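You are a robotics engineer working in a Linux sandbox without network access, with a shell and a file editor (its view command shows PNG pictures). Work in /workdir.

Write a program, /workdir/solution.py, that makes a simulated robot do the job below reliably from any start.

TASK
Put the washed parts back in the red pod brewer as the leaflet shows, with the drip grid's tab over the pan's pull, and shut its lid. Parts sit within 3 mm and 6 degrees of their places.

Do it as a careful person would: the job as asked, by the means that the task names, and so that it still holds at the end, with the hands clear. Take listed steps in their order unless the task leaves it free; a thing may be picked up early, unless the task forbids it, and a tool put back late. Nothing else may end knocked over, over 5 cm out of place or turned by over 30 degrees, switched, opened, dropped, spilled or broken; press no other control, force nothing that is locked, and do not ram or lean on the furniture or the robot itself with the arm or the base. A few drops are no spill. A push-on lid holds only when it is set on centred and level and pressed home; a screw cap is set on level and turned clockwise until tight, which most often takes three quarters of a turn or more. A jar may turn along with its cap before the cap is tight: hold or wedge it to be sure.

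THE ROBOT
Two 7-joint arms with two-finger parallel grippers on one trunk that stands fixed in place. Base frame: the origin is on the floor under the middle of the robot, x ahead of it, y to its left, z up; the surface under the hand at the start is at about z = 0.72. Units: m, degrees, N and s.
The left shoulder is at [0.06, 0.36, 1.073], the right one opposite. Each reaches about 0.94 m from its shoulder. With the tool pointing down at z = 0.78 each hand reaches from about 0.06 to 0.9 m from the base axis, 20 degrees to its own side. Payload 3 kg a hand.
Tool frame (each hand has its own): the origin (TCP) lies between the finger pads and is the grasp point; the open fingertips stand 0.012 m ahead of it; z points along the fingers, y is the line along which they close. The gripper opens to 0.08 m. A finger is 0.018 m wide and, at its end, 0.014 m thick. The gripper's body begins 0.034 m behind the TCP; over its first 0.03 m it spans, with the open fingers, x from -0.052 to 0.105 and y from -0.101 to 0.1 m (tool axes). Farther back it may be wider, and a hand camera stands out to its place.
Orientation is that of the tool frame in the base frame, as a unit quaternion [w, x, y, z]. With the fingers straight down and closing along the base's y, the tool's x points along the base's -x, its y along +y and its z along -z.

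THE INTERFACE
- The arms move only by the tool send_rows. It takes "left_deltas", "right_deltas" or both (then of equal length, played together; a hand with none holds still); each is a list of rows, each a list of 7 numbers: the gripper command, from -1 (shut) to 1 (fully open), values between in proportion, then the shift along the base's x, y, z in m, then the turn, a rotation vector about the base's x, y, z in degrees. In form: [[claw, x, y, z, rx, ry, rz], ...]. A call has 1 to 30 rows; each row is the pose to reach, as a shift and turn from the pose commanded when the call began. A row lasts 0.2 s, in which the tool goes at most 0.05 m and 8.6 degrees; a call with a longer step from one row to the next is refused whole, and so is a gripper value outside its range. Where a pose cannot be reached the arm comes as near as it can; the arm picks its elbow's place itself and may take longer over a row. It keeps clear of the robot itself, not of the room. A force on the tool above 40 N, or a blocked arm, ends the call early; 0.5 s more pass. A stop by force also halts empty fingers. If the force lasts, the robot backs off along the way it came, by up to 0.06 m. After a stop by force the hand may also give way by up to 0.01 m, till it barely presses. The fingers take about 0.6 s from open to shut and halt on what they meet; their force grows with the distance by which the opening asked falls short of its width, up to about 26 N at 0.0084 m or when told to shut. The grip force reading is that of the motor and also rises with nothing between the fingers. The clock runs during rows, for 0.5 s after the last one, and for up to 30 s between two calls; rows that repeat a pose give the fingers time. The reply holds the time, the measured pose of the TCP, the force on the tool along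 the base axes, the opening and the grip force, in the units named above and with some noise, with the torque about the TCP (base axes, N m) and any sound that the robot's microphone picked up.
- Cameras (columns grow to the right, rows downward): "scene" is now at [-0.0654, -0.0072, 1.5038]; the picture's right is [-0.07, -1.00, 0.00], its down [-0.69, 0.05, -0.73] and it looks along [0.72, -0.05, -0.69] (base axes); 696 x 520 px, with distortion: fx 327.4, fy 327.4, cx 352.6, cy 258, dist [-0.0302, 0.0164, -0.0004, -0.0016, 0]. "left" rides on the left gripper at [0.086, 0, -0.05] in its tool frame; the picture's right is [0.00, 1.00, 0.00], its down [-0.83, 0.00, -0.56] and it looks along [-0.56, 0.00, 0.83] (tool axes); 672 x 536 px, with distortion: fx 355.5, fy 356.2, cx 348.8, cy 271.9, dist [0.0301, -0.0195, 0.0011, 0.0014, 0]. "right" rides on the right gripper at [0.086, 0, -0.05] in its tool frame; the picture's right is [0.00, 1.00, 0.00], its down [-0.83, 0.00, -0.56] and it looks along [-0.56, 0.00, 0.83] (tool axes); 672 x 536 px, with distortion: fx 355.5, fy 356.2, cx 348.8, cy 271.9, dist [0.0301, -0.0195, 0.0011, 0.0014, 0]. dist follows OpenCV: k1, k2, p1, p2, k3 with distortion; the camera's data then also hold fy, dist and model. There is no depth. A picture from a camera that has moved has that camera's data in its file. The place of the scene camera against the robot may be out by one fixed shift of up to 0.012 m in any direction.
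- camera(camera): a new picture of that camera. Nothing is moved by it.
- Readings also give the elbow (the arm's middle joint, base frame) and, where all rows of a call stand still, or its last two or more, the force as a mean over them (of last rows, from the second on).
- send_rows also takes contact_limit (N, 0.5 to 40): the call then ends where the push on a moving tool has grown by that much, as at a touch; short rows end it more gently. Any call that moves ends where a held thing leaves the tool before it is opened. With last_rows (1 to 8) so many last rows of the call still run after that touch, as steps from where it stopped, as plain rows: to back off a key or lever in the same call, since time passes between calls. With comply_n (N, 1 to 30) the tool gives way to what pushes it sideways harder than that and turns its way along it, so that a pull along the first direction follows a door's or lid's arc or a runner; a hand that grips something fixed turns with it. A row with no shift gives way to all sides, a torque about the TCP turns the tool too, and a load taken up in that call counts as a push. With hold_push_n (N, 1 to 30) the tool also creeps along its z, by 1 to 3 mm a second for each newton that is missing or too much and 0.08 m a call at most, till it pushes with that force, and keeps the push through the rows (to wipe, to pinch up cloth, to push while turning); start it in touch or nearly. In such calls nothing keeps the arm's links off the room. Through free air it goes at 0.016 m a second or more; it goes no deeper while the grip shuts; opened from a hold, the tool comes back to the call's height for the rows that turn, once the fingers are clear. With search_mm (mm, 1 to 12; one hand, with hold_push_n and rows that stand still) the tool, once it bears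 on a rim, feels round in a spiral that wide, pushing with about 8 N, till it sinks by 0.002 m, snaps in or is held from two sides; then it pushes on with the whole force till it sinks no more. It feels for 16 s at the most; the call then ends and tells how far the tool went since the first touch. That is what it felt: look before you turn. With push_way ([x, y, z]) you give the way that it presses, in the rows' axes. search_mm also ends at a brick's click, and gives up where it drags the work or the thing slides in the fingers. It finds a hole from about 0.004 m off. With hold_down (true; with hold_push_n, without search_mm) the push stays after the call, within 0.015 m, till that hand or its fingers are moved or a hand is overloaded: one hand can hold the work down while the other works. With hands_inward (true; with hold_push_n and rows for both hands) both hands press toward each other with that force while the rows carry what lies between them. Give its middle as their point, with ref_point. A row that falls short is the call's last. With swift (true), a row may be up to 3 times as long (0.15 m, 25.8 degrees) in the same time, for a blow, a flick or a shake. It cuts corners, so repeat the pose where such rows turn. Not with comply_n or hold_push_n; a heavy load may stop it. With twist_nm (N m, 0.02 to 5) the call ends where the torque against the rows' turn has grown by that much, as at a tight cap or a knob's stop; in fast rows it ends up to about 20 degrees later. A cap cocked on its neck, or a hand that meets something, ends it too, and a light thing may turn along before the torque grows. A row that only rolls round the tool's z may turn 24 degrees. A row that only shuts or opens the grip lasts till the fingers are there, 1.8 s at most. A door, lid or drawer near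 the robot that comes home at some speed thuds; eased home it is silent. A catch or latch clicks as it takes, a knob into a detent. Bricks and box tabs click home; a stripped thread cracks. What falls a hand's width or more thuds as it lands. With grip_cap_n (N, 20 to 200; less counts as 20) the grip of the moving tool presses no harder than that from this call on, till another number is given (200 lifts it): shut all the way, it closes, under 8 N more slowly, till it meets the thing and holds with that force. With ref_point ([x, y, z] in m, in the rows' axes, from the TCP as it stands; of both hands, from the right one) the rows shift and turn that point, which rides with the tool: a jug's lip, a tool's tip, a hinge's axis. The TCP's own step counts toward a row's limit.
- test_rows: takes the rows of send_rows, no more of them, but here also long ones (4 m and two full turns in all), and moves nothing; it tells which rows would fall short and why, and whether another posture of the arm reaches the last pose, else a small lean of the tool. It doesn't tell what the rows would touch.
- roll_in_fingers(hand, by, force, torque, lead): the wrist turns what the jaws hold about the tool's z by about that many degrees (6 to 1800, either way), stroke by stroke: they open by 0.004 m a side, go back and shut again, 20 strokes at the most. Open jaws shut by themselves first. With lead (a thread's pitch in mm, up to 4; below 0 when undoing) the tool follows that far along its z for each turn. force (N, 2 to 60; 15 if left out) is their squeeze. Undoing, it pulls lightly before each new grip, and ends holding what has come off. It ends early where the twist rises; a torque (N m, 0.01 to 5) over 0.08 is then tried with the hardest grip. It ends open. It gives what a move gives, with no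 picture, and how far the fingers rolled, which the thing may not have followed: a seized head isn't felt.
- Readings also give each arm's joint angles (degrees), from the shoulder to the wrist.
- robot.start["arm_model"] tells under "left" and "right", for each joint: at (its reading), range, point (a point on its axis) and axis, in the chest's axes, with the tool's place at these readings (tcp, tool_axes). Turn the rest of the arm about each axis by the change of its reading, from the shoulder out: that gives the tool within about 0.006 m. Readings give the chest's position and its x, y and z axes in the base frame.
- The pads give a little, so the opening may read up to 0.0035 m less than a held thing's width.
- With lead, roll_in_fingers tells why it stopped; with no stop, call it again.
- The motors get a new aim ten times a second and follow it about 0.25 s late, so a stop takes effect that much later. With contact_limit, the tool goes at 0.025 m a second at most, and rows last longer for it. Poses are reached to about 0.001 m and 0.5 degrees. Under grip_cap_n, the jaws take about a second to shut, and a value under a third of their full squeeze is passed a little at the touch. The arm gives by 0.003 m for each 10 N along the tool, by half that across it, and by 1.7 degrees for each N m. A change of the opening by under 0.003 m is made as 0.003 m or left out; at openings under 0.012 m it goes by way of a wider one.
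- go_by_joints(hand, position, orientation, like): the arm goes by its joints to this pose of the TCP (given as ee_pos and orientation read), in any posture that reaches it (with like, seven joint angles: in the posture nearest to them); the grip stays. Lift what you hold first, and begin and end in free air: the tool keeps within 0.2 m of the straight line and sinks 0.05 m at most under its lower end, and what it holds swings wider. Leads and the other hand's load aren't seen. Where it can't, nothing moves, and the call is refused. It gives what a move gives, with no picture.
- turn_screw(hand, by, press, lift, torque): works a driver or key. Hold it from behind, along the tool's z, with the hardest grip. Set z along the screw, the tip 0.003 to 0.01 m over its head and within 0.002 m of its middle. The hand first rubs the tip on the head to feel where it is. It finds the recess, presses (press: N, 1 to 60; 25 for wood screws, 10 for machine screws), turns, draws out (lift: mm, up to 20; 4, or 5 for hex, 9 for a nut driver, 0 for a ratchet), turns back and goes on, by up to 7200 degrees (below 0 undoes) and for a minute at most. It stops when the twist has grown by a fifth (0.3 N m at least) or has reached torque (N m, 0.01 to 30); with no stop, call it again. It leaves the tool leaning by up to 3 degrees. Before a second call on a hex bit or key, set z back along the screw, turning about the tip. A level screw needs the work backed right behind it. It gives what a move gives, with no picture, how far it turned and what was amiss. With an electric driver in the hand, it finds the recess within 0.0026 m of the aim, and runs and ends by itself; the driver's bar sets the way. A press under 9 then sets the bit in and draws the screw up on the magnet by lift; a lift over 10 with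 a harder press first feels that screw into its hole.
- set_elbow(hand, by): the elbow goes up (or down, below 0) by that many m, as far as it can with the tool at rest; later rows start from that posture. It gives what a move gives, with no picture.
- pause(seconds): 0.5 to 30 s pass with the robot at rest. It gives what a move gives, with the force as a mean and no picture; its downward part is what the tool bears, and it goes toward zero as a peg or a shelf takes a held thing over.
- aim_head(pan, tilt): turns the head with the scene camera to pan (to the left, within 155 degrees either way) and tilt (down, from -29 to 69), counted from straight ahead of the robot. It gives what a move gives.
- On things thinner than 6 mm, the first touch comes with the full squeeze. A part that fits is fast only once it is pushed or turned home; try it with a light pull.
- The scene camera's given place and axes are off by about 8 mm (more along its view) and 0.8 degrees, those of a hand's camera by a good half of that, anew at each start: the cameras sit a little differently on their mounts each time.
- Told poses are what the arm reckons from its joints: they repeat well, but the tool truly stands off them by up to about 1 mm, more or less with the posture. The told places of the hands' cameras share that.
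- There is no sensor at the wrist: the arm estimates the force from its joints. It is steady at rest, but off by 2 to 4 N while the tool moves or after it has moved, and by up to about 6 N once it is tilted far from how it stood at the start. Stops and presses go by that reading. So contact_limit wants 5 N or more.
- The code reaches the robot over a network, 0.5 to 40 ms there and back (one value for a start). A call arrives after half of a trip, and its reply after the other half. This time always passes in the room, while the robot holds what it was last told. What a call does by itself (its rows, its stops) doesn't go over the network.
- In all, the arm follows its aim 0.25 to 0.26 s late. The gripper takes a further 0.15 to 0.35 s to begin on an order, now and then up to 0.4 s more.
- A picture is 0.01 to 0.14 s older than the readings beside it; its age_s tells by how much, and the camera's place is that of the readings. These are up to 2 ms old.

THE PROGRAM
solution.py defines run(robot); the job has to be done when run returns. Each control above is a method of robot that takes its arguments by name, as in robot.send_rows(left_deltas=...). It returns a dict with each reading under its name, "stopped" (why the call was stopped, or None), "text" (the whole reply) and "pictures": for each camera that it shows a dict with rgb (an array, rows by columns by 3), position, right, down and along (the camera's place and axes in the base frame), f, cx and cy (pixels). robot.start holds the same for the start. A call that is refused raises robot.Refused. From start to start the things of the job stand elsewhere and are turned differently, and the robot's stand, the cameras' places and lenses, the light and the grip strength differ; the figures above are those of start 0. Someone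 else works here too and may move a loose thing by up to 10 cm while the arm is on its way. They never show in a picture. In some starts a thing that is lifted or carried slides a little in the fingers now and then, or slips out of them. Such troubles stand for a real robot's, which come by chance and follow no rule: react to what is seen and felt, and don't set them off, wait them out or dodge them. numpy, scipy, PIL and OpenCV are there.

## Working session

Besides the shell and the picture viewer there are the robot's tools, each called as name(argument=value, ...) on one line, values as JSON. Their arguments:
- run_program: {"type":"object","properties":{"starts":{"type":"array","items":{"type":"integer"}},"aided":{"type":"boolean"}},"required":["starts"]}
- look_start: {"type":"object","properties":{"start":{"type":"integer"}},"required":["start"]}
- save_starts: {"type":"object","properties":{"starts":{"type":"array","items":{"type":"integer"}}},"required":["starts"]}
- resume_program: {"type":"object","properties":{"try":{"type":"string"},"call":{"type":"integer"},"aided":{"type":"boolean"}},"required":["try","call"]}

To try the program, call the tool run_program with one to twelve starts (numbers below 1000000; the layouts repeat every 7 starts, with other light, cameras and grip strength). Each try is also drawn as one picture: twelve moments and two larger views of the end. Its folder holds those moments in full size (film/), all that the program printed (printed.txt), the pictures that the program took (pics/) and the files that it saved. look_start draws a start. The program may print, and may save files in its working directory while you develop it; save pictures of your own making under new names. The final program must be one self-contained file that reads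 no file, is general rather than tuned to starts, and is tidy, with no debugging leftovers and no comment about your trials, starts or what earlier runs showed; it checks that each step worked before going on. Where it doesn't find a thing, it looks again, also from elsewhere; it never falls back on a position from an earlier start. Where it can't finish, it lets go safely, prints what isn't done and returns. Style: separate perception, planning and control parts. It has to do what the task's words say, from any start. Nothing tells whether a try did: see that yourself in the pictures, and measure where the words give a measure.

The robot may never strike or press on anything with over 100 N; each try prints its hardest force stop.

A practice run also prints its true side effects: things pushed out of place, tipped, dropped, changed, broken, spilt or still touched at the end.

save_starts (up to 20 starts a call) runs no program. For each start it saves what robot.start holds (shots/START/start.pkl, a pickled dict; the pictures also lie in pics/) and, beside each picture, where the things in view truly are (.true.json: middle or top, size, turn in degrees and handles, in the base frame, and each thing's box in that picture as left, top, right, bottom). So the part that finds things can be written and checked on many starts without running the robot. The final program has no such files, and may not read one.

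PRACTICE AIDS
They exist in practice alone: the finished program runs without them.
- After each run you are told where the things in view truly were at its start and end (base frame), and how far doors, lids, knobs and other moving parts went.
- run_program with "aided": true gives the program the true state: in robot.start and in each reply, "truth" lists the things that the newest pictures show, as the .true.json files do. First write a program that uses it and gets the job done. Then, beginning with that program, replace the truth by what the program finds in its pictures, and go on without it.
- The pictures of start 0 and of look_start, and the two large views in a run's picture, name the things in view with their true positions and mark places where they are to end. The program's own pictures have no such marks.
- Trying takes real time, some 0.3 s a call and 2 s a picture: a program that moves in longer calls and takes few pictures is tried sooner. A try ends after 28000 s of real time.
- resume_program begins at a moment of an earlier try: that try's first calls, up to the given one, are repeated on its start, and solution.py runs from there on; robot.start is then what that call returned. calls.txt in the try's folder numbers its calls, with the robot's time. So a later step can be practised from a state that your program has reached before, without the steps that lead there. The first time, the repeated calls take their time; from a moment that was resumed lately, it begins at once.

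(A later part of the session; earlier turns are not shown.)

```bash
cd /workdir && cat src/f_plan.py
```

```text
# ======================================================================================
# Planning
# ======================================================================================

FINGERS_DOWN = turn("y", 180)
OUTWARD = {"left": 1, "right": -1}
YAWS = (0, -20, 20, -45, 45, -70, 70, -90, 90, -115, 115, -135, 135, -160, 160, 180)
SHOULDERS = {"left": np.array([0.06, 0.36, 1.073]), "right": np.array([0.06, -0.36, 1.073])}
WRIST_TURNS = {"left": (-150, 95), "right": (-95, 150)}     # headings, from the arm's own direction
WRIST_REACH = (0.25, 0.713)
UPPER_ARM, FOREARM = 0.327, 0.393


def tool_pose(position, heading, lean):
    """Fingers down and leaning forward by `lean`, with the camera trailing behind `heading`."""
    return flat(*position, heading) @ turn("y", -lean) @ FINGERS_DOWN


def looking_at(target, distance, heading, lean):
    """The tool pose from which its camera has `target` in the middle of the picture."""
    camera = tool_pose((0, 0, 0), heading, lean) @ MOUNT
    return pose(target - distance * camera[:3, 2], camera[:3, :3]) @ inverse(MOUNT)


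def bearing(side, tool):
    offset = tool[:3, 3] - SHOULDERS[side]
    return np.degrees(np.arctan2(offset[1], offset[0]))


def heading_of(side, tool):
    """The tool's heading, counted so that the wrist never has to pass its stop."""
    middle = bearing(side, tool) + np.mean(WRIST_TURNS[side])
    return middle + wrap(np.degrees(np.arctan2(-tool[0, 1], tool[1, 1])) - middle)


def wrist_of(side, tool):
    axis, flange = tool[:3, 2], apply(tool, (0, 0, -0.207))
    toward = SHOULDERS[side] - flange
    return flange + 0.088 * unit(toward - dot(toward, axis) * axis)


def forearm_of(side, tool):
    """Centres and radii of balls that fill the wrist and the forearm, with the elbow up."""
    wrist = wrist_of(side, tool)
    back = SHOULDERS[side] - wrist
    stretch, level = np.linalg.norm(back), unit(np.cross(UP, back))
    cosine = np.clip((FOREARM ** 2 + stretch ** 2 - UPPER_ARM ** 2) / (2 * FOREARM * stretch), -1, 1)
    along = cosine * unit(back) + np.sqrt(1 - cosine ** 2) * unit(np.cross(back, level))
    inward = unit(np.cross(tool[:3, 2], along)) * -OUTWARD[side]
    layout = np.array([(0, 0, 0.07), (0, 0.08, 0.065), (0.09, 0.07, 0.06), (0.18, 0.03, 0.07), (0.28, 0, 0.08)])
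    return wrist + layout[:, :2] @ np.array([along, inward]), layout[:, 2]


def reachable(side, tool):
    stretch = np.linalg.norm(wrist_of(side, tool) - SHOULDERS[side])
    low, high = WRIST_TURNS[side]
    return WRIST_REACH[0] < stretch < WRIST_REACH[1] and low < heading_of(side, tool) - bearing(side, tool) < high


def between(side, start, end, shares):
    """Tool poses on the straight way, with the wrist turning the way round that it can."""
    first, last = heading_of(side, start), heading_of(side, end)
    leaning = (turn("z", -first) @ start)[:3, :3]
    change = Rotation.from_matrix((turn("z", -last) @ end)[:3, :3] @ leaning.T).as_rotvec()
    return [flat(*(start[:3, 3] + s * (end[:3, 3] - start[:3, 3])), first + s * (last - first))
            @ from_twist(np.r_[0, 0, 0, s * change]) @ pose(rotation=leaning) for s in shares]


def span(side, start, end):
    """The distance and the angle that the tool covers on the straight way."""
    turned = heading_of(side, end) - heading_of(side, start)
    return gap_between(start, end)[0], abs(turned) + gap_between(turn("z", turned) @ start, end)[1]


def hand_shape(gap):
    shape = Shape(0.007)
    for sign in (1, -1):
        for width, inner, outer, z in ((0.009, 0, 0.014, (-0.008, 0.012)), (0.010, 0.004, 0.021, (-0.020, -0.008)),
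                                       (0.011, 0.010, 0.027, (-0.034, -0.020))):
            shape.box(both(width), (sign * (gap / 2 + inner), sign * (gap / 2 + outer)), z, "robot")
    shape.box(both(0.021), both(0.102), (-0.125, -0.034), "robot")
    shape.box((-0.052, -0.02), both(0.018), (-0.085, -0.045), "robot")
    shape.box((0.02, 0.08), both(0.007), (-0.10, -0.065), "robot")          # camera bracket
    shape.box((0.072, 0.106), both(0.016), (-0.085, -0.050), "robot")       # camera
    shape.box(both(0.035), (0, 0.097), (-0.16, -0.112), "robot")
    return shape.cylinder(0.047, (-0.31, -0.105), "robot").done()


def nearest(body, other, horizon):
    """How near one body's edges come to another's solids, up to `horizon`."""
    points, radius = apply(inverse(other.frame) @ body.frame, body.shape.balls[0]), body.shape.balls[1]
    reach = (horizon + radius)[:, None]
    close = ((points > other.shape.bounds[0] - reach) & (points < other.shape.bounds[1] + reach)).all(axis=1)
    return np.min(other.shape.distance(points[close]) - radius[close], initial=horizon)


def distance_between(a, b, horizon=0.03):
    return min(nearest(a, b, horizon), nearest(b, a, horizon))


class Space:
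    """The room that one hand has, with what it carries (a body in the tool frame), among obstacles."""

    def __init__(self, side, gap, obstacles, table, load=None):
        self.side, self.obstacles, self.table = side, obstacles, table
        self.moving = [Body(hand_shape(gap), np.eye(4))] + ([load] if load else [])

    def room(self, tool):
        """The distance from the obstacles."""
        bodies = [Body(b.shape, tool @ b.frame) for b in self.moving]
        centres, radii = forearm_of(self.side, tool)
        return min([distance_between(b, obstacle) for b in bodies for obstacle in self.obstacles]
                   + [np.min(obstacle.distance(centres) - radii) for obstacle in self.obstacles], default=0.03)

    def clearance(self, tool):
        """The distance from the obstacles and the table; below zero out of reach."""
        if not reachable(self.side, tool):
            return -1.0
        height = min(Body(b.shape, tool @ b.frame).lowest() + 0.003 for b in self.moving)
        centres, radii = forearm_of(self.side, tool)
        height = min(height, np.min(centres[:, 2] - radii)) - self.table
        return min(height, self.room(tool)) if height > 0 else height

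    def way_is_clear(self, start, end, margin):
        distance, angle = span(self.side, start, end)
        shares = np.linspace(0, 1, int(distance / 0.015 + angle / 6) + 2)
        coarse_first = np.concatenate([shares[4::8], shares[::8], shares[2::4], shares[1::2]])
        return all(self.clearance(between(self.side, start, end, [s])[0]) >= margin for s in coarse_first)

    def route(self, start, goal, floor=0.0):
        """Waypoints of a short way to `goal` that crosses the table no lower than `floor`, or None."""
        wanted = min(0.018, 0.8 * self.clearance(start), 0.8 * self.clearance(goal))
        heights = np.maximum(np.sort([start[2, 3], goal[2, 3]]), floor)
        options = []
        for height in (heights[0], *(heights[1] + np.array([0, 0.03, 0.06, 0.1, 0.15, 0.21, 0.28, 0.36]))):
            a, b = (shift(z=max(height - end[2, 3], 0)) @ end for end in (start, goal))
            ways = [[a, b]]
            for x, y, share in itertools.product((0, -0.06, -0.12, -0.2), (0, -0.08, 0.08), (0.1, 0.5, 0.9)):
                ways.append([a, shift(x, y) @ between(self.side, a, b, [share])[0], b])
            for way in ways:
                way = [start, *way, goal]
                length = np.linalg.norm(np.diff([w[:3, 3] for w in way], axis=0), axis=1).sum()
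                options.append((length + 0.03 * len(way), way))
        known = {}

        def leg_is_clear(a, b, margin):
            key = a.tobytes(), b.tobytes(), margin
            if key not in known:
                known[key] = np.allclose(a, b) or self.way_is_clear(a, b, margin)
            return known[key]

        options.sort(key=lambda option: option[0])
        for margin, (_, way) in itertools.product(np.maximum(wanted * np.array([1, 0.6, 0.25]), 0.001), options):
            if all(leg_is_clear(a, b, margin) for a, b in zip(way, way[1:])):
                return [b for a, b in zip(way, way[1:]) if not np.allclose(a, b)]
        return None


class Grip:
    """A way to hold a part: the tool's pose in the part's frame, and the width between the pads.

    A thin wall may be approached askew; it then swings into line as the pads close.
    """

    def __init__(self, tool, width, spare, skew=0):
        self.tool, self.width, self.skew = tool, width, skew
        self.approach = pose(tool[:3, 3], turn("z", skew)[:3, :3] @ tool[:3, :3])
        self.opening = min(width + spare + 0.028 * np.tan(np.radians(abs(skew))), 0.08)


def fan(point, headings, leans, width, spare=0.016, skews=(0,)):
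    """Grips at one point of a part, the preferred ones first."""
    return [Grip(tool_pose(point, heading, lean), width, spare, skew)
            for skew in skews for lean in leans for heading in headings]


class Step:
    """One step of the leaflet.

    The part belongs at `place` in the frame of `parent`. It goes there along `way`, offsets from
    its place, some with a pitch: it is carried to the first and lined up at the second. From `snug` above its place
    it may need a push, on the point `top` with the fingers `apart`. It is put in with one of
    `grips`; `other_grips` only serve to move it to where one of those can be had. The hand's
    own camera sees a held part that is `thin` edge-on, so the other hand's camera measures it.
    """

    def __init__(self, kind, side, parent, place, way, grips, other_grips, snug=0.0, top=None, apart=0.0, thin=False):
        self.kind, self.side, self.parent, self.place = kind, side, parent, shift(*place)
        self.way = [shift(*offset[:3]) @ turn("y", sum(offset[3:])) for offset in way]
        self.grips, self.other_grips = grips, other_grips
        self.snug, self.top, self.apart, self.thin = snug, top, apart, thin


ANY_LEAN = (0, 15, -15, 30, -30, 45, -45)
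ANY_SKEW = (0, 22, -22, 42, -42)
STEPS = [
    Step(PAN, "left", BREWER, (-0.0538, 0, 0.012),
         [(-0.04, 0, 0.027), (-0.04, 0, 0.015), (-0.04, 0, 0.0005), (0.001, 0, 0.0003)],
         fan((-0.069, 0, 0.0175), [0], (18, 12, 24), 0.031),
         fan((-0.069, 0, 0.0175), [0, 180], ANY_LEAN, 0.031)
         + fan((0, 0.045, 0.022), (90, -90), ANY_LEAN, 0.004, 0.02, ANY_SKEW[:3])
         + fan((0, -0.045, 0.022), (90, -90), ANY_LEAN, 0.004, 0.02, ANY_SKEW[:3]), thin=True),
    Step(GRID, "left", PAN, (0, 0, 0.0198),
         [(-0.018, 0, 0.022, 3.5), (-0.004, 0, 0.014, 3.5), (-0.004, 0, 0.0048, 3.5), (0.0013, 0, 0.0048, 3.5),
          (0.0007, 0, -0.0005)],
         fan((-0.048, 0, 0.021), [0], (28, 25), 0.032),
         fan((-0.048, 0, 0.0185), (90, -90), ANY_LEAN, 0.005, skews=ANY_SKEW)
         + fan((-0.048, 0, 0.0195), (0, 180), ANY_LEAN, 0.032), thin=True),
    Step(TANK, "right", BREWER, (0.040, -0.0936, 0.012), [(0, 0, 0.03), (0, 0, 0.018), (0, 0, -0.001)],
         fan((-0.0504, 0, 0.146), [90], (15, 20, 12), 0.003, 0.024),
         fan((0, 0, 0.146), [0], ANY_LEAN, 0.054) + fan((-0.0504, 0, 0.146), (90, -90), ANY_LEAN[:5], 0.003, 0.024)),
    Step(FILTER, "right", TANK, (0, 0, 0.004), [(0, 0, 0.178), (0, 0, 0.166), (0, 0, 0.06), (0, 0, 0.003)],
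         fan((0, 0, 0.139), [90], (15, 12, 18), 0.020),
         fan((0, 0, 0.139), [90], ANY_LEAN, 0.020), 0.007, (0, 0, 0.1461)),
    Step(COVER, "right", TANK, (0, 0, 0.1522), [(0, 0, 0.024), (0, 0, 0.012), (0, 0, -0.001)],
         fan((0, 0, 0.0285), [90], (18, 24, 30), 0.047),
         fan((0, 0, 0.0285), [90], ANY_LEAN, 0.047) + fan((0, 0, 0.0285), [0], ANY_LEAN, 0.011, skews=ANY_SKEW),
         0.004, (0, 0, 0.027)),
    Step(HOLDER, "left", BREWER, (-0.0351, 0, 0.1482), [(0, 0, 0.069), (0, 0, 0.057), (0, 0, 0.008)],
         fan((0, 0, 0.060), [0], (15, 20), 0.051),
         fan((0, 0, 0.055), [0], ANY_LEAN, 0.051), 0.012, (0, 0, 0.0641), 0.036),
]
STEP_OF = {step.kind: step for step in STEPS}
STAND_OFF = 0.055


def backed(tool, distance):
    return tool @ shift(z=-distance)


def equivalents(kind, frame):
    """The frames that describe the same part in the same place."""
    return [frame @ turn("z", a) for a in np.arange(0, 360, kind.period or 15)]


def room_for(side, grip, tool, obstacles, table):
    """The clearance of the open hand on its way to a grip at `tool`."""
    space = Space(side, grip.opening, obstacles, table)
    room = np.inf
    for distance in (0, STAND_OFF, STAND_OFF / 2):
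        room = min(room, space.clearance(backed(tool, distance)) if room > 0 else room)
    return room


def feasible_grips(side, kind, frame, grips, obstacles, table):
    """The grips that the hand has room for, as (grip, part frame), the best ones first."""
    options = []
    for (rank, grip), same in itertools.product(enumerate(grips), equivalents(kind, frame)):
        tool = same @ grip.approach
        room = room_for(side, grip, tool, obstacles, table)
        if grip.skew and room > 0:
            room = min(room, *(distance_between(Body(kind.shape, tool @ inverse(grip.tool)), b) for b in obstacles))
        if room > 0.004:
            awkward = abs(heading_of(side, tool) - yaw_of(grips[0].tool @ FINGERS_DOWN) / 2) + 5 * abs(grip.skew)
            options.append((min(room, 0.012) - 0.002 * rank / len(grips) - 2e-5 * awkward, grip, same))
    return [option[1:] for option in sorted(options, key=lambda option: -option[0])]


def free_spots(side, brewer, obstacles, table):
    """Places beside the brewer to set a part down, the roomiest first."""
    spots = np.array([(max(brewer[0, 3], 0.68) + x, brewer[1, 3] + OUTWARD[side] * y, table + 0.01)
                      for x in (0, -0.04, 0.04, 0.08) for y in (0.26, 0.22, 0.30, 0.34, 0.38, 0.18)])
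    room = np.min([b.distance(spots) for b in obstacles], axis=0)
    return [spots[i] - 0.01 * UP for i in np.argsort(-np.minimum(room, 0.14), kind="stable")]


def setting_down(step, side, grip, scene):
    """An upright pose at which `grip` can leave the part for a grip that puts it in, or None."""
    obstacles = scene.bodies(step.kind)
    for spot, yaw in itertools.product(free_spots(step.side, scene.brewer, obstacles, scene.table)[:6], YAWS):
        frame = flat(*spot, yaw)
        if (reachable(side, frame @ grip.tool)
                and min(distance_between(Body(step.kind.shape, frame), b) for b in obstacles) > 0.02
                and room_for(side, grip, frame @ grip.tool, obstacles, scene.table) > 0.004
                and feasible_grips(step.side, step.kind, frame, step.grips[:1], obstacles, scene.table)):
            return frame
    return None


class Transfer:
    """A hand's grip on a part at `frame`, and where it sets the part down (None: in its place)."""

    def __init__(self, kind, side, grip, frame, stop=None):
        self.kind, self.side, self.grip, self.frame, self.stop = kind, side, grip, frame, stop
        self.tool = frame @ grip.approach


def plan_setting_aside(step, scene):
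    frame, obstacles = scene.loose[step.kind], scene.bodies(step.kind)
    for side in sorted(OUTWARD, key=lambda name: name != step.side):
        for grip, same in feasible_grips(side, step.kind, frame, step.other_grips, obstacles, scene.table)[:12]:
            stop = setting_down(step, side, grip, scene)
            if stop is not None:
                return Transfer(step.kind, side, grip, same, stop)
    return None


def plan_clearing(scene, step, grip, frames):
    """Sets aside a loose part that the hand would meet with the step's part at any of `frames`."""
    tools = [backed(frame @ grip.approach, distance) for frame in frames for distance in (0, STAND_OFF / 2, STAND_OFF)]
    for other in STEPS:
        if other is not step and other.kind in scene.loose:
            obstacle = Body(other.kind.shape, scene.loose[other.kind])
            space = Space(step.side, grip.opening, [obstacle], scene.table, Body(step.kind.shape, inverse(grip.tool)))
            if min(space.room(tool) for tool in tools) < 0.004:
                return plan_setting_aside(other, scene)
    return None


def plan_transfer(step, scene):
    """The next move for a step: to clear its way, to put its part in, or to get a better grip on it."""
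    clearing = plan_clearing(scene, step, step.grips[0], [scene.place(step) @ offset for offset in step.way])
    if clearing:
        return clearing
    kind, frame = step.kind, scene.loose[step.kind]
    for grip, same in feasible_grips(step.side, kind, frame, step.grips, scene.bodies(kind), scene.table):
        return Transfer(kind, step.side, grip, same)
    aside = plan_setting_aside(step, scene)
    if aside:
        return aside
    fixed = scene.bodies(*scene.loose)
    options = feasible_grips(step.side, kind, frame, step.grips + step.other_grips, fixed, scene.table)
    return next(filter(None, (plan_clearing(scene, step, grip, [same]) for grip, same in options)), None)


def side_view(scene):
    """The right hand's pose for watching the pan and the grid go in."""
    return looking_at(apply(scene.brewer, (-0.075, 0, 0.04)), 0.39, yaw_of(scene.brewer) + 82, 20)


def lid_view(scene):
    """The left hand's pose for seeing the lid at any angle, with the brewer under it."""
    return looking_at(apply(scene.brewer, (-0.02, 0, 0.2)), 0.30, yaw_of(scene.brewer) - 75, 25)


def lid_tool(scene, angle):
    """The tool pose that holds the lid's handle by its sides, with the lid open by `angle`."""
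    handle = apply(HINGE @ turn("y", angle), (-0.111, 0, 0.001))
    return scene.brewer @ tool_pose(handle, 0, np.interp(angle, (0, LID_OPEN), (55, 30)))
```

```bash
cd /workdir && cat src/g_control.py src/h_job.py
```

```text
# ======================================================================================
# Control
# ======================================================================================

ELBOW_UP = [0, 10, 0, 110, 0, 80, -20]


class Trouble(Exception):
    """Something did not go as planned."""


class Load:
    """A part in the fingers: its pose in the tool frame as gripped, and as last measured."""

    def __init__(self, kind, grip, hold):
        self.kind, self.grip, self.gripped, self.hold = kind, grip, hold, hold


class Arm:
    """One arm with its gripper and camera."""

    def __init__(self, robot, side):
        self.robot, self.side = robot, side
        self.calibration, self.load = Calibration(), None
        self._read(robot.start)
        self.claw = float(np.clip(self.gap / 0.04 - 1, -1, 1))

    def _read(self, reply):
        w, x, y, z = reply[f"{self.side}_orientation"]
        self.tool = pose(reply[f"{self.side}_ee_pos"], Rotation.from_quat([x, y, z, w]).as_matrix())
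        self.gap = reply[f"{self.side}_finger_gap"]
        self.joints = reply[f"{self.side}_joint angles"]
        self.force = np.array(reply[f"{self.side}_contact_force"])
        return reply

    def _send(self, poses, **limits):
        """Plays tool poses as rows; returns why the call stopped, if it did."""
        rows = []
        for target in poses:
            turned = Rotation.from_matrix(target[:3, :3] @ self.tool[:3, :3].T).as_rotvec(degrees=True)
            rows.append([float(v) for v in (self.claw, *(target[:3, 3] - self.tool[:3, 3]), *turned)])
        try:
            stopped = self._read(self.robot.send_rows(**{f"{self.side}_deltas": rows}, **limits))["stopped"]
        except self.robot.Refused as refusal:
            raise Trouble(f"a move was refused: {refusal}") from None
        if self.load and ("left the tool" in (stopped or "") or not self.holds(self.load.grip.width)):
            name, self.load = self.load.kind.name, None
            raise Trouble(f"the {name} slipped out of the fingers")
        return stopped

    def is_wound_up(self):
        return max(abs(self.joints[0]), abs(self.joints[2])) > 70

    def unwind(self):
        """Returns to the posture with the elbow up, at the same pose of the tool."""
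        x, y, z, w = Rotation.from_matrix(self.tool[:3, :3]).as_quat().tolist()
        try:
            self._read(self.robot.go_by_joints(hand=self.side, position=self.tool[:3, 3].tolist(),
                                               orientation=[w, x, y, z], like=ELBOW_UP))
        except self.robot.Refused as refusal:
            raise Trouble(f"the {self.side} arm cannot unwind: {refusal}") from None

    def hand(self):
        return Body(hand_shape(self.gap), self.tool)

    def holds(self, width):
        return max(width - 0.004, 0.001) < self.gap < width + 0.006

    def look(self):
        picture = self.robot.camera(camera=self.side)["pictures"][self.side]
        view = View(picture, self.gap, self.calibration)
        self.tool = view.tool
        return view

    def set_opening(self, width):
        self.claw = float(np.clip(width / 0.04 - 1, -1, 1))
        self._send([self.tool] * 4)

    def move(self, target, pace=1.0):
        """Goes straight through free air, easing in and out."""
        for _ in range(3):
            distance, angle = span(self.side, self.tool, target)
            count = int(max(distance / 0.028, angle / 5) / pace) + 2
            if count > 28:
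                self.move(between(self.side, self.tool, target, [0.5])[0], pace)
                return self.move(target, pace)
            shares = (1 - np.cos(np.linspace(0, np.pi, count + 1)[1:])) / 2
            stopped = self._send(between(self.side, self.tool, target, [*shares, 1]))
            if stopped:
                raise Trouble(f"the {self.side} arm stopped: {stopped}")
            distance, angle = gap_between(self.tool, target)
            if distance < 0.003 and angle < 1.5:
                return None
        raise Trouble(f"the {self.side} arm fell short")

    def follow(self, poses, limit):
        """Goes slowly through poses that lie close together; returns whether it met something."""
        return bool(self._send(list(poses) + [poses[-1]], contact_limit=limit))

    def feel(self, target, limit=6.0):
        """Goes slowly to `target`, slowest at the end; returns whether it met something."""
        distance, angle = gap_between(self.tool, target)
        count = int(np.clip(max(distance / 0.0028, angle / 0.8), 2, 28))
        return self.follow(between(self.side, self.tool, target, 1 - np.linspace(1, 0, count + 1)[1:] ** 1.4), limit)

    def press(self, direction, force):
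        """From a touch, pushes with `force` for two seconds."""
        self._send([self.tool] * 10, hold_push_n=force, push_way=[float(v) for v in direction])


# ======================================================================================
# The job
# ======================================================================================

CROSSING = 0.19
PARKING = (0.67, 0.44, 1.03, -20, 0)
LOOKOUTS = ((0.58, 0.26, 1.09, 0, -8), (0.60, 0.40, 1.06, -15, 0), (0.70, 0.26, 1.10, -45, -5), (0.52, 0.10, 1.12, 0, -14))
NUDGES = [(0, 0), (0, 0)] + [(r * np.cos(a), r * np.sin(a)) for r, first in ((0.0012, 0), (0.002, np.pi / 4))
                             for a in first + np.array([0, 2, 1, 3]) * np.pi / 2]


def lookout(side, x, y, z, heading, lean):
    return tool_pose((x, y * OUTWARD[side], z), heading * OUTWARD[side], lean)


class Job:
    def __init__(self, robot):
        self.arms = {side: Arm(robot, side) for side in OUTWARD}
        self.scene = Scene()

    # Getting about

    def other(self, arm):
        return next(other for other in self.arms.values() if other is not arm)

    def space(self, arm):
        load = Body(arm.load.kind.shape, arm.load.hold) if arm.load else None
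        return Space(arm.side, arm.gap, [*self.scene.bodies(), self.other(arm).hand()], self.scene.table, load)

    def travel(self, arm, goal):
        """An empty hand crosses the table above the tallest part, wherever that may be by now."""
        space = self.space(arm)
        if space.clearance(arm.tool) < 0.002:
            ways_out = [backed(arm.tool, 0.025), shift(z=0.025) @ arm.tool, shift(x=-0.025, z=0.005) @ arm.tool]
            arm.move(max(ways_out, key=space.clearance), 0.4)
        low = arm.load or np.linalg.norm((goal - arm.tool)[:2, 3]) < 0.04
        way = space.route(arm.tool, goal, 0.0 if low else self.scene.table + CROSSING)
        if way is None:
            raise Trouble(f"the {arm.side} arm has no free way")
        for waypoint in way:
            arm.move(waypoint, 0.7 if arm.load else 1.0)

    def park(self, arm, post=None):
        parking = lookout(arm.side, *PARKING)
        if arm.is_wound_up():
            print('UNWIND', arm.side, arm.joints)
            self.travel(arm, parking)
            arm.unwind()
        post = parking if post is None else post
        if gap_between(arm.tool, post)[0] > 0.01:
            self.travel(arm, post)

    def take_turn(self, side, post=None):
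        """Returns this side's arm, with the other one parked or at `post`."""
        arm = self.arms[side]
        if arm.is_wound_up() or (post is not None and arm.tool[1, 3] * OUTWARD[side] < 0 and arm.tool[2, 3] > 0.9):
            self.park(arm)
        self.park(self.other(arm), post)
        return arm

    # Finding things

    def survey(self, side):
        """Finds the brewer, and calibrates the hand's camera on it from several sides."""
        arm, scene = self.take_turn(side), self.scene
        arm.set_opening(0.08)
        self.travel(arm, lookout(side, *LOOKOUTS[0]))
        views = [arm.look()]
        if scene.brewer is None:
            quality, scene.brewer = find_on_table(views[0], BREWER, scene.table, [], ((0.58, 0.86), (-0.2, 0.16)))
            print('brewer', quality)
        for distance, heading, lean in ((0.33, -80, 8), (0.30, -45, 28), (0.33, 0, 12), (0.40, -25, -8)):
            heading = yaw_of(scene.brewer) + heading * OUTWARD[side]
            self.travel(arm, looking_at(apply(scene.brewer, (0, 0, 0.11)), distance, heading, lean))
            views.append(arm.look())
        brewer = Body(BREWER.shape, scene.brewer)
        unknown = Unknown(brewer, spread((0.02, 0.02, 0.003), (0.1, 0.1, 5)))
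        fit(views, [unknown], scene.bodies(BREWER), (18, 12, 8, 5, 3, 2.5), arm.calibration)
        scene.brewer, scene.table = brewer.frame, brewer.frame[2, 3]
        print('calib', [round(support([v], brewer, scene.bodies(BREWER)), 2) for v in views], np.round(to_twist(arm.calibration.error) * F, 2), round(arm.calibration.bleed, 2))
        for step in STEPS:
            if step.side == side:
                scene.spot(views[0], step.kind, (TABLE_AREA[0], sorted((0.0, 0.52 * OUTWARD[side]))))

    def search(self, step):
        """Looks for a part from one lookout after the other."""
        for side in sorted(OUTWARD, key=lambda name: name != step.side):
            arm = self.take_turn(side)
            arm.set_opening(0.08)
            for place in LOOKOUTS:
                self.travel(arm, lookout(side, *place))
                view = arm.look()
                self.scene.review(view, step.kind)
                if self.scene.spot(view, step.kind, TABLE_AREA):
                    return
        raise Trouble(f"the {step.kind.name} is nowhere to be seen")

    def sight(self, arm, kind, tolerance):
        """Measures the part that the hand is about to take; returns the view if it is where it was."""
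        before, view = self.scene.loose[kind], arm.look()
        self.scene.review(view, kind)
        if not self.scene.follow(view, kind):
            del self.scene.loose[kind]
            raise Trouble(f"the {kind.name} is no longer where it was")
        distance, angle = gap_between(before, self.scene.loose[kind])
        if distance > tolerance or angle > 6:
            raise Trouble(f"the {kind.name} has been moved")
        return view

    # Handling parts

    def pick(self, arm, transfer):
        scene, kind, grip = self.scene, transfer.kind, transfer.grip
        scene.loose[kind] = transfer.frame
        above = backed(transfer.tool, STAND_OFF)
        self.travel(arm, shift(z=max(scene.table + CROSSING - above[2, 3], 0.03)) @ above)
        arm.set_opening(grip.opening)
        views = [self.sight(arm, kind, 0.01)]
        self.travel(arm, backed(scene.loose[kind] @ grip.approach, STAND_OFF))
        views.append(self.sight(arm, kind, 0.005))
        _, frame = fitted(views, kind, scene.loose[kind], ON_TABLE, scene.bodies(kind), None, (4, 2.5))
        print('joint', np.round(to_twist(inverse(scene.loose[kind]) @ frame) * F, 1), TRUTH(kind, frame))
        tool = frame @ grip.approach
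        arm.move(backed(tool, 0.028))
        if arm.feel(tool):
            raise Trouble(f"the fingers met something at the {kind.name}")
        arm.set_opening(0)
        print('gap', arm.gap, grip.width)
        if not arm.holds(grip.width):
            arm.set_opening(grip.opening)
            raise Trouble(f"the fingers missed the {kind.name}")
        del scene.loose[kind]
        miss = inverse(arm.tool) @ tool
        arm.load = Load(kind, grip, shift(y=-miss[1, 3]) @ miss @ inverse(grip.tool))
        arm.move(shift(z=0.02) @ arm.tool, 0.5)

    def measure(self, arm):
        """Measures the held part against the brewer in a new picture; returns the part's pose."""
        load, scene = arm.load, self.scene
        kind, scenery = load.kind, scene.bodies()
        if STEP_OF[kind].thin:
            view = self.other(arm).look()
            scenery.append(arm.hand())
            scene.tie_to_brewer(view, [arm.hand(), Body(kind.shape, arm.tool @ load.hold)])
        else:
            view = arm.look()
            scene.tie_brewer_to(view, [Body(kind.shape, arm.tool @ load.hold)])
        kept = support([view], Body(kind.shape, arm.tool @ load.hold), scenery)
        quality, frame = fitted([view], kind, arm.tool @ load.gripped, AS_GRIPPED, scenery, arm.tool)
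        q0 = quality
        if max(kept, quality) < 0.75:
            better, slid = find_in_fingers(view, kind, arm.tool, load.gripped, scenery)
            if better > max(kept + 0.15, quality + 0.15, 0.65):
                quality, frame, load.gripped = better, slid, inverse(arm.tool) @ slid
        if quality > max(kept, 0.65):
            load.hold = inverse(arm.tool) @ frame
        print('held', round(kept, 2), round(q0, 2), round(quality, 2), 'hold', np.round(to_twist(load.hold @ load.grip.tool) * F, 1), 'at', np.round(to_twist(inverse(scene.place(STEP_OF[kind])) @ arm.tool @ load.hold) * F, 1), TRUTH(kind, arm.tool @ load.hold))
        return arm.tool @ load.hold

    def let_go(self, arm):
        """Opens the fingers and draws back; returns the pose in which the part was left."""
        load, arm.load = arm.load, None
        frame = arm.tool @ load.hold
        arm.set_opening(load.grip.opening - 0.003)
        arm.move(backed(arm.tool, STAND_OFF), 0.5)
        return frame

    def set_down(self, arm, frame):
        kind = arm.load.kind
        self.travel(arm, shift(z=0.02) @ frame @ inverse(arm.load.hold))
        if not STEP_OF[kind].thin:
            self.measure(arm)
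        arm.move(shift(z=0.012) @ frame @ inverse(arm.load.hold))
        arm.feel(shift(z=-0.0125) @ arm.tool)
        self.let_go(arm)
        self.scene.loose[kind] = frame

    def line_up(self, arm, step, offset):
        """Brings the held part to an offset from its place, by sight."""
        for _ in range(4):
            frame = self.measure(arm)
            goal = self.scene.place(step) @ offset
            error = to_twist(inverse(goal) @ frame)
            askew = np.degrees(np.linalg.norm(error[3:] if step.kind.period else error[3:5])) > 0.5
            if not askew and np.linalg.norm(error[:2]) < 0.0007 and abs(error[2]) < 0.002:
                return
            self.check_hold(arm, step)
            arm.move(goal @ inverse(arm.load.hold) if askew else pose(goal[:3, 3] - frame[:3, 3]) @ arm.tool, 0.5)

    def check_hold(self, arm, step):
        """Makes sure that the hand still fits to the brewer, as the part now sits in the fingers."""
        space = Space(arm.side, arm.gap, self.scene.bodies(), self.scene.table)
        place = shift(z=0.002) @ self.scene.place(step)
        if min(space.clearance(place @ offset @ inverse(arm.load.hold)) for offset in step.way[1:]) < 0.0003:
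            raise Trouble(f"the {step.kind.name} has turned too far in the fingers")

    def put_in(self, arm, step):
        self.check_hold(arm, step)
        self.travel(arm, self.scene.place(step) @ step.way[0] @ inverse(arm.load.hold))
        for nudge in NUDGES:
            way = [shift(*nudge) @ offset for offset in step.way[1:]]
            self.line_up(arm, step, way[0])
            trail = []
            for offset in way[1:]:
                trail.append(arm.tool)
                met = arm.feel(self.scene.place(step) @ offset @ inverse(arm.load.hold))
                frame = self.measure(arm)
                error = to_twist(inverse(self.scene.place(step)) @ frame)
                print('stage', offset[:3, 3] * 1e3, met, arm.force, np.round(error * F, 1))
                if met and gap_between(frame, self.scene.place(step) @ offset)[0] > 0.0025:
                    break
            if (np.linalg.norm(error[:2]) < 0.003 and error[2] < step.snug + 0.0015
                    and np.degrees(np.linalg.norm(error[3:5])) < 2.5):
                self.let_go(arm)
                self.scene.seated[step.kind] = inverse(self.scene.brewer) @ self.scene.place(step)
                return
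            for waypoint in reversed(trail):
                arm.move(waypoint, 0.3)
        raise Trouble(f"the {step.kind.name} does not go in")

    def tamp(self, arm, step):
        """Pushes a part home with the fingertips; returns how far above its place it stays."""
        tips = step.grips[0].tool[:3, :3]
        edge = np.array([0.009, 0, 0.012])
        tool = self.scene.place(step) @ pose(step.top - tips @ edge, tips)
        arm.set_opening(step.apart)
        arm.move(shift(z=step.snug + 0.008) @ tool)
        arm.feel(shift(z=-0.002) @ tool)
        print('tamp touch', (arm.tool[2, 3] - tool[2, 3]) * 1e3, arm.force)
        for force in (12, 22, 30):
            arm.press(-UP, force)
            excess = arm.tool[2, 3] - tool[2, 3]
            print('tamp', force, excess * 1e3, arm.force)
            if excess < 0.0007:
                break
        arm.move(shift(z=0.015) @ arm.tool, 0.5)
        arm.move(backed(arm.tool, 0.03))
        arm.set_opening(0.06)

    def confirm(self, arm, step):
        kind, scene = step.kind, self.scene
        views, scenery = [arm.look()], scene.bodies(kind)
        scene.tie_brewer_to(views[0])
        if step.thin:
            views.append(self.other(arm).look())
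            scene.tie_to_brewer(views[1], [arm.hand()])
        quality, frame = fitted(views, kind, self.scene.place(step), ANYHOW, scenery)
        print('placed', kind.name, round(quality, 2), np.round(to_twist(inverse(self.scene.place(step)) @ frame) * F, 1), TRUTH(kind, frame))
        quality, frame = fitted(views, kind, self.scene.place(step), IN_PLACE, scenery)
        print('   flat', round(quality, 2), np.round(to_twist(inverse(self.scene.place(step)) @ frame) * F, 1))
        scene.seated[kind] = inverse(scene.brewer) @ frame

    def attempt(self, step):
        if step.kind not in self.scene.loose:
            self.search(step)
        transfer = plan_transfer(step, self.scene)
        if transfer is None:
            del self.scene.loose[step.kind]
            raise Trouble(f"no hand can get at the {step.kind.name}")
        arm = self.take_turn(transfer.side, side_view(self.scene) if step.thin and transfer.stop is None else None)
        self.pick(arm, transfer)
        if transfer.stop is not None:
            return self.set_down(arm, transfer.stop)
        self.put_in(arm, step)
        if step.top:
            self.tamp(arm, step)
        self.confirm(arm, step)

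    def empty_hands(self):
        for arm in [arm for arm in self.arms.values() if arm.load]:
            load = arm.load
            for hold in (load.hold, inverse(load.grip.tool)):
                stop = setting_down(STEP_OF[load.kind], arm.side, Grip(inverse(hold), load.grip.width, 0.016), self.scene)
                if stop is not None:
                    load.hold = hold
                    return self.set_down(arm, stop)
            raise Trouble(f"there is no room to set the {load.kind.name} down")

    def lid_is_shut(self, arm):
        self.travel(arm, lid_view(self.scene))
        view = arm.look()
        if not (self.scene.track_brewer(view) and self.scene.read_lid(view)):
            raise Trouble("the lid cannot be made out")
        return self.scene.lid < 1.5

    def shut_lid(self):
        arm, scene = self.take_turn("left"), self.scene
        arm.set_opening(0.06)
        if self.lid_is_shut(arm):
            return
        tool = lid_tool(scene, scene.lid)
        self.travel(arm, backed(tool, 0.03))
        print('met', arm.feel(tool))
        arm.set_opening(0)
        print('lid gap', arm.gap, arm.force)
        for a, b, n in ((scene.lid, 55, 25), (55, 8, 24), (8, -1, 24)):
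            met = arm.follow([lid_tool(scene, x) for x in np.linspace(a, b, n + 1)[1:]], 25 if b > 0 else 8)
            print('lid', b, met, arm.force, arm.gap, np.round(to_twist(inverse(lid_tool(scene, b)) @ arm.tool) * F, 1))
        for force in (12, 25):
            arm.press(-UP, force)
            print('lid press', force, arm.force, np.round((arm.tool - lid_tool(scene, 0))[:3, 3] * 1e3, 1))
        arm.set_opening(0.06)
        arm.move(backed(arm.tool, 0.05))
        scene.lid = 0
        print('SHUT', self.lid_is_shut(arm))

    def run(self):
        for arm in self.arms.values():
            arm.move(shift(z=max(0, 1.09 - arm.tool[2, 3])) @ arm.tool)
        self.survey("right")
        self.survey("left")
        for step in STEPS:
            for _ in range(5):
                try:
                    self.empty_hands()
                    self.attempt(step)
                except Trouble as trouble:
                    print('TROUBLE', step.kind.name, trouble)
                    if 'nowhere' in str(trouble):
                        break
                if step.kind in self.scene.seated:
                    break
            if step.kind not in self.scene.seated:
                break
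        else:
            self.shut_lid()
        for arm in self.arms.values():
            self.park(arm)


def run(robot):
    Job(robot).run()
```

```bash
cd /workdir && cat dev/hook.py dev/build.sh dev/t2.py dev/t1.py dev/ov.py dev/core.py dev/mkresume.py; ls runs | tail -20; nproc
```

```text
# ---- development only ----
import pickle as _pk, builtins as _bi, time as _tm
np.set_printoptions(suppress=True, linewidth=200, precision=2)
F=np.array([1e3]*3+[57.296]*3)
_n=[0]; _look=Arm.look; _JOB=[None]; _init=Job.__init__; _T=[0]
_TR={}; _LAST=[None]
def _newinit(self,robot):
    cam=robot.camera
    def camera(**k):
        r=cam(**k); _TR.clear(); _TR.update({t['name']:t for t in r.get('truth',[])}); return r
    robot.camera=camera
    _init(self,robot); _JOB[0]=self
def TRUTH(kind,frame):
    t=[t for n,t in _TR.items() if n.endswith(kind.name)]
    if not t: return ''
    c=apply(frame,kind.middle)
    return f"ERR {np.round((c-t[0]['centre'])*1e3,1)} tilt {tilt_of(frame):.1f}/{t[0].get('tilt')}"

Job.__init__=_newinit
def _newlook(self):
    v=_look(self); _n[0]+=1; J=_JOB[0]; S=J.scene
    B={k.name:S.frame(k) for k in ([BREWER,LID,*S.seated,*S.loose] if S.brewer is not None else [])}
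    for a in J.arms.values():
        if a.load: B[a.load.kind.name]=a.tool@a.load.hold
    _pk.dump(dict(rgb=np.round(v.rgb*255).astype(np.uint8),position=v.told[:3,3],right=v.told[:3,0],down=v.told[:3,1],along=v.told[:3,2],f=v.focal[0],fy=v.focal[1],cx=v.centre[0],cy=v.centre[1],dist=v.lens,gap=self.gap,side=self.side,error=self.calibration.error,bleed=self.calibration.bleed,table=S.table,bodies=B,seated=[k.name for k in S.seated],load=self.load and self.load.kind.name,truth=dict(_TR),hand=(J.other(self).gap,J.other(self).tool)),open(f'v{_n[0]:03d}.pkl','wb'))
    _bi.print(f'[v{_n[0]} t={_T[0]:.0f}]',end=' '); return v
Arm.look=_newlook
_rd=Arm._read
def _newread(self,reply):
    _T[0]=reply["time_s"]; _LAST[0]=reply
    if reply.get('stopped') and 'as much as was asked' not in str(reply['stopped']) : _bi.print('<<stop',_T[0],reply['stopped'][:110],'at',np.round(reply[self.side+'_ee_pos'],3).tolist(),'>>')
    snd=[l for l in reply.get('text','').split('\n') if 'sound' in l or 'heard' in l]
    if snd: _bi.print('<<',_T[0],snd,'>>')
    return _rd(self,reply)
Arm._read=_newread
def _wrap(name,show):
    f=globals()[name]
    def g(*a,**k):
        t=_tm.process_time(); r=f(*a,**k); show(r,_tm.process_time()-t,*a,**k); return r
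    globals()[name]=g
def _fr(f): return None if f is None else f'({f[0,3]:.4f},{f[1,3]:.4f},{f[2,3]:.4f}) yaw {yaw_of(f):.1f} tilt {tilt_of(f):.0f}'
_wrap('find_on_table',lambda r,t,v,k,*a,**kw:_bi.print(f'find {k.name} {r[0]:.2f} {_fr(r[1])} {t:.1f}s'))
_wrap('plan_transfer',lambda r,t,step,scene:_bi.print(f'\nPLAN {step.kind.name} at {_fr(scene.loose[step.kind])}:',r and (r.kind.name,r.side,f'w {r.grip.width} heading {heading_of(r.side,r.tool):.0f} lean {180-tilt_of(r.tool):.0f} stop',_fr(r.stop)),f'{t:.1f}s'))
_follow=Scene.follow
def _newfollow(self,view,kind):
    b=self.loose[kind]; r=_follow(self,view,kind)
    _bi.print('follow',kind.name,r,f'{support([view],Body(kind.shape,self.loose[kind]),self.bodies(kind)):.2f}',np.round(to_twist(inverse(b)@self.loose[kind])*F,1)[[0,1,2,5]]); return r
Scene.follow=_newfollow
_snd=Arm._send
def _newsend(self,poses,**k):
    r=_snd(self,poses,**k); d,a=gap_between(self.tool,poses[-1])
    open('joints.txt','a').write(f"{_T[0]:.0f} v{_n[0]} {self.side} {np.round(self.tool[:3,3],3)} h {heading_of(self.side,self.tool):.0f} lean {180-tilt_of(self.tool):.0f} {_LAST[0][self.side+'_joint angles']} {_LAST[0][self.side+'_elbow']} {self.force}\n")
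    if not r and not k and (d>.003 or a>1.5): _bi.print(f'<<short {self.side} {d*1e3:.0f} mm {a:.1f} deg goal',_fr(poses[-1]),f'heading {heading_of(self.side,poses[-1]):.0f} stretch {np.linalg.norm(wrist_of(self.side,poses[-1])-SHOULDERS[self.side]):.3f}',_LAST[0].get(self.side+'_joint angles'),'>>')
    return r
Arm._send=_newsend
cd /workdir; cat src/[a-y]_*.py > solution.py; [ "$1" = final ] || cat dev/hook.py $1 >> solution.py; python3 -m py_compile solution.py; rm -rf __pycache__
import sys; sys.path.insert(0,'/workdir/dev')
from t1 import *
import time
def show(r): return r and (r.kind.name,r.side,r.grip.width,r.grip.skew,round(heading_of(r.side,r.tool)),round(180-tilt_of(r.tool)),None if r.stop is None else (r.stop[:3,3].round(3),round(yaw_of(r.stop))))
S=scene_of(load('/workdir/runs/017_start4',46)); t=time.time()
print(show(plan_transfer(STEP_OF[COVER],S)),time.time()-t)
for n in range(7):
    T=true_frames(json.load(open(glob.glob(f'/workdir/shots/{n}/pics/*scene.true.json')[0])))
    for f in glob.glob(f'/workdir/shots/{n}/pics/*.true.json'): T.update(true_frames(json.load(open(f))))
    S=Scene(); S.brewer=T.pop(BREWER); S.loose=T; print('layout',n)
    for st in STEPS:
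        for i in range(4):
            t=time.time(); r=plan_transfer(st,S); print('  ',show(r),'%.1f'%(time.time()-t))
            if r is None or r.stop is None: break
            S.loose[r.kind]=r.stop
        del S.loose[st.kind]; S.seated[st.kind]=inverse(S.brewer)@S.place(st)
import sys; sys.path.insert(0,'/workdir/dev')
from ov import *
def scene_of(v):
    S=Scene(); S.table=v.d['table']; S.brewer=v.bodies[BREWER].frame
    for k,b in v.bodies.items():
        if k in (BREWER,LID): continue
        if k.name in v.d['seated']: S.seated[k]=inverse(S.brewer)@b.frame
        else: S.loose[k]=b.frame
    return S
if __name__=='__main__':
    print(forearm_of('right',tool_pose((.887,-.227,.795),-2,30))[0],forearm_of('left',tool_pose((.887,.227,.795),-2,30))[0])
    S=scene_of(load('/workdir/runs/017_start4',46))
    sp=Space('right',.06,S.bodies(COVER),S.table)
    for lean in (18,21,24,27,30):
        t=tool_pose((.9131,-.2287,.748),-2,lean); print(lean,[round(sp.clearance(backed(t,d)),4) for d in (0,.03,.055,.08)])
    r=plan_transfer(STEP_OF[COVER],S); print(r and (r.kind.name,r.side,r.grip.width,heading_of(r.side,r.tool),180-tilt_of(r.tool),r.stop))
    for run,n in (('017_start3',54),('017_start5',61),('014_start0',6)):
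        S=scene_of(load('/workdir/runs/'+run,n))
        for st in STEPS:
            later=[x.kind for x in STEPS[STEPS.index(st):]]
            sp=Space(st.side,st.grips[0].opening,S.bodies(*later),S.table)
            t=S.place(st)@st.grips[0].tool; c,r=forearm_of(st.side,t)
            print(run,st.kind.name,round(sp.clearance(t),4),round(min(np.min(o.distance(c)-r) for o in sp.obstacles),3))
    v=load('/workdir/runs/017_start5',53); S=scene_of(v); fr=S.loose.pop(HOLDER); g=STEP_OF[HOLDER].grips[0]
    sp=Space('left',.05,S.bodies(),S.table,Body(HOLDER.shape,inverse(g.tool)))
    t=fr@g.tool; print([round(sp.clearance(shift(z=z)@t),4) for z in np.arange(.02,.3,.02)],sp.clearance(S.place(STEP_OF[HOLDER],(0,0,.069))@g.tool))
"""python3 dev/ov.py RUN cols scale half kind1,kind2 n1 n2 ... : overlays of the state saved with the NEXT view's bodies if suffix +"""
import sys; sys.path.insert(0,'/workdir/dev')
from core import *
BY={k.name:k for k in (BREWER,PAN,GRID,TANK,FILTER,COVER,HOLDER,LID)}
def load(run,n):
    d=pickle.load(open(f'{run}/v{int(n):03d}.pkl','rb')); c=Calibration(); c.error,c.bleed=d['error'],d['bleed']
    v=View(d,d['gap'],c); v.d=d; v.bodies={BY[k]:Body(BY[k].shape,f) for k,f in d['bodies'].items()}; return v
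F=np.array([1e3]*3+[57.296]*3)
np.set_printoptions(suppress=True,linewidth=200,precision=2)
def crop(v,es,sc=2,g=.7,pad=25):
    im=draw(v,es,sc,g,0); P=(np.array(v.rgb.shape[1::-1])-1-np.vstack([e.pixel for e in es]))*sc
    if not len(P): return im[::2,::2].copy()
    x0,y0=np.maximum(P.min(0)-pad*sc,0).astype(int); x1,y1=(P.max(0)+pad*sc).astype(int)
    return im[y0:y1,x0:x1].copy()
def over(run,n,kind,sc=2,g=.7,frame=None,pad=25):
    v=load(run,n); b=v.bodies[kind] if frame is None else Body(kind.shape,frame)
    e=Edges(v,b,[x for k,x in v.bodies.items() if k is not kind]).search(2.5)
    im=crop(v,[e],sc,g,pad); cv2.putText(im,f'{n} {kind.name}',(3,14),0,.5,(255,0,0),1); return im
import sys,glob,pickle,json,os,time
sys.path.insert(0,'/workdir/dev')
for f in sorted(glob.glob('/workdir/src/[a-y]_*.py')): exec(compile(open(f).read(),f,'exec'))
from mont import mont,gam
KINDS={'red pod brewer':BREWER,'pod holder':HOLDER,'slim water tank':TANK,'water filter':FILTER,'tank cover':COVER,'black drip pan':PAN,'drip grid':GRID}
OFF={BREWER:(0,.036),PAN:(.0125,0)}
F=np.array([1e3]*3+[57.296]*3)
def true_frames(things):
    things=things["things"] if isinstance(things,dict) else things
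    return {KINDS[t['name']]:flat(*t['centre'][:2],t['foot_top_z'][0],t['yaw']+90)@shift(*OFF.get(KINDS[t['name']],(0,0))) for t in things if t['name'] in KINDS}
def draw(view,edges,sc=2,g=.7,h=260):
    im=cv2.resize(gam((view.rgb*255).astype(np.uint8),g),None,fx=sc,fy=sc,interpolation=cv2.INTER_CUBIC)
    for e in edges:
        for i,p in enumerate(e.pixel):
            q=(p+.5)*sc-.5; ok=e.found[i] and abs(e.offset[i])<1
            cv2.circle(im,tuple(np.round(q*8).astype(int)),10,(0,255,0) if ok else ((255,255,0) if e.found[i] else (255,0,255)),-1,cv2.LINE_AA,3)
    if h:
        P=np.vstack([e.pixel for e in edges]); c=(P.min(0)+P.max(0))/2*sc
        c=np.clip(c,h,np.array(im.shape[1::-1])-h).astype(int); im=im[c[1]-h:c[1]+h,c[0]-h:c[0]+h]
    return np.ascontiguousarray(im[::-1,::-1])
"""python3 dev/mkresume.py RUN N 'code' -> dev/x.py : restores the state saved with view N, prints the call number of that view"""
import sys,pickle,glob,re
run,n,code=sys.argv[1],int(sys.argv[2]),sys.argv[3]
D=[pickle.load(open(f,'rb')) for f in sorted(glob.glob(run+'/v*.pkl'))]
d=D[n-1]; cal={x['side']:(x['error'].tolist(),float(x['bleed'])) for x in D[:max(n,12)]}
open('/workdir/dev/x.py','w').write(f'''
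def run(robot):
    J=Job(robot); S=J.scene; BY={{k.name:k for k in (BREWER,PAN,GRID,TANK,FILTER,COVER,HOLDER,LID)}}
    for s,(e,b) in {cal!r}.items(): J.arms[s].calibration.error,J.arms[s].calibration.bleed=np.array(e),b
    B={ {k:v.tolist() for k,v in d['bodies'].items()}!r}; S.table={float(d['table'])}; S.brewer=np.array(B.pop('brewer')); B.pop('lid')
    for k,f in B.items():
        if k in {d['seated']!r}: S.seated[BY[k]]=inverse(S.brewer)@np.array(f)
        else: S.loose[BY[k]]=np.array(f)
'''+''.join('    '+l+'\n' for l in code.split('\n')))
L=[l for l in open(run+'/calls.txt') if 'camera' in l]
print(L[n-1])
002_start1
003_start0
004_start2
005_start0
005_start1
006_start1
007_start1
008_start1
009_start1
010_start1
011_start0
012_start0
013_start0
014_start0
015_start0
016_start0
017_start2
017_start3
017_start4
017_start5
2
```

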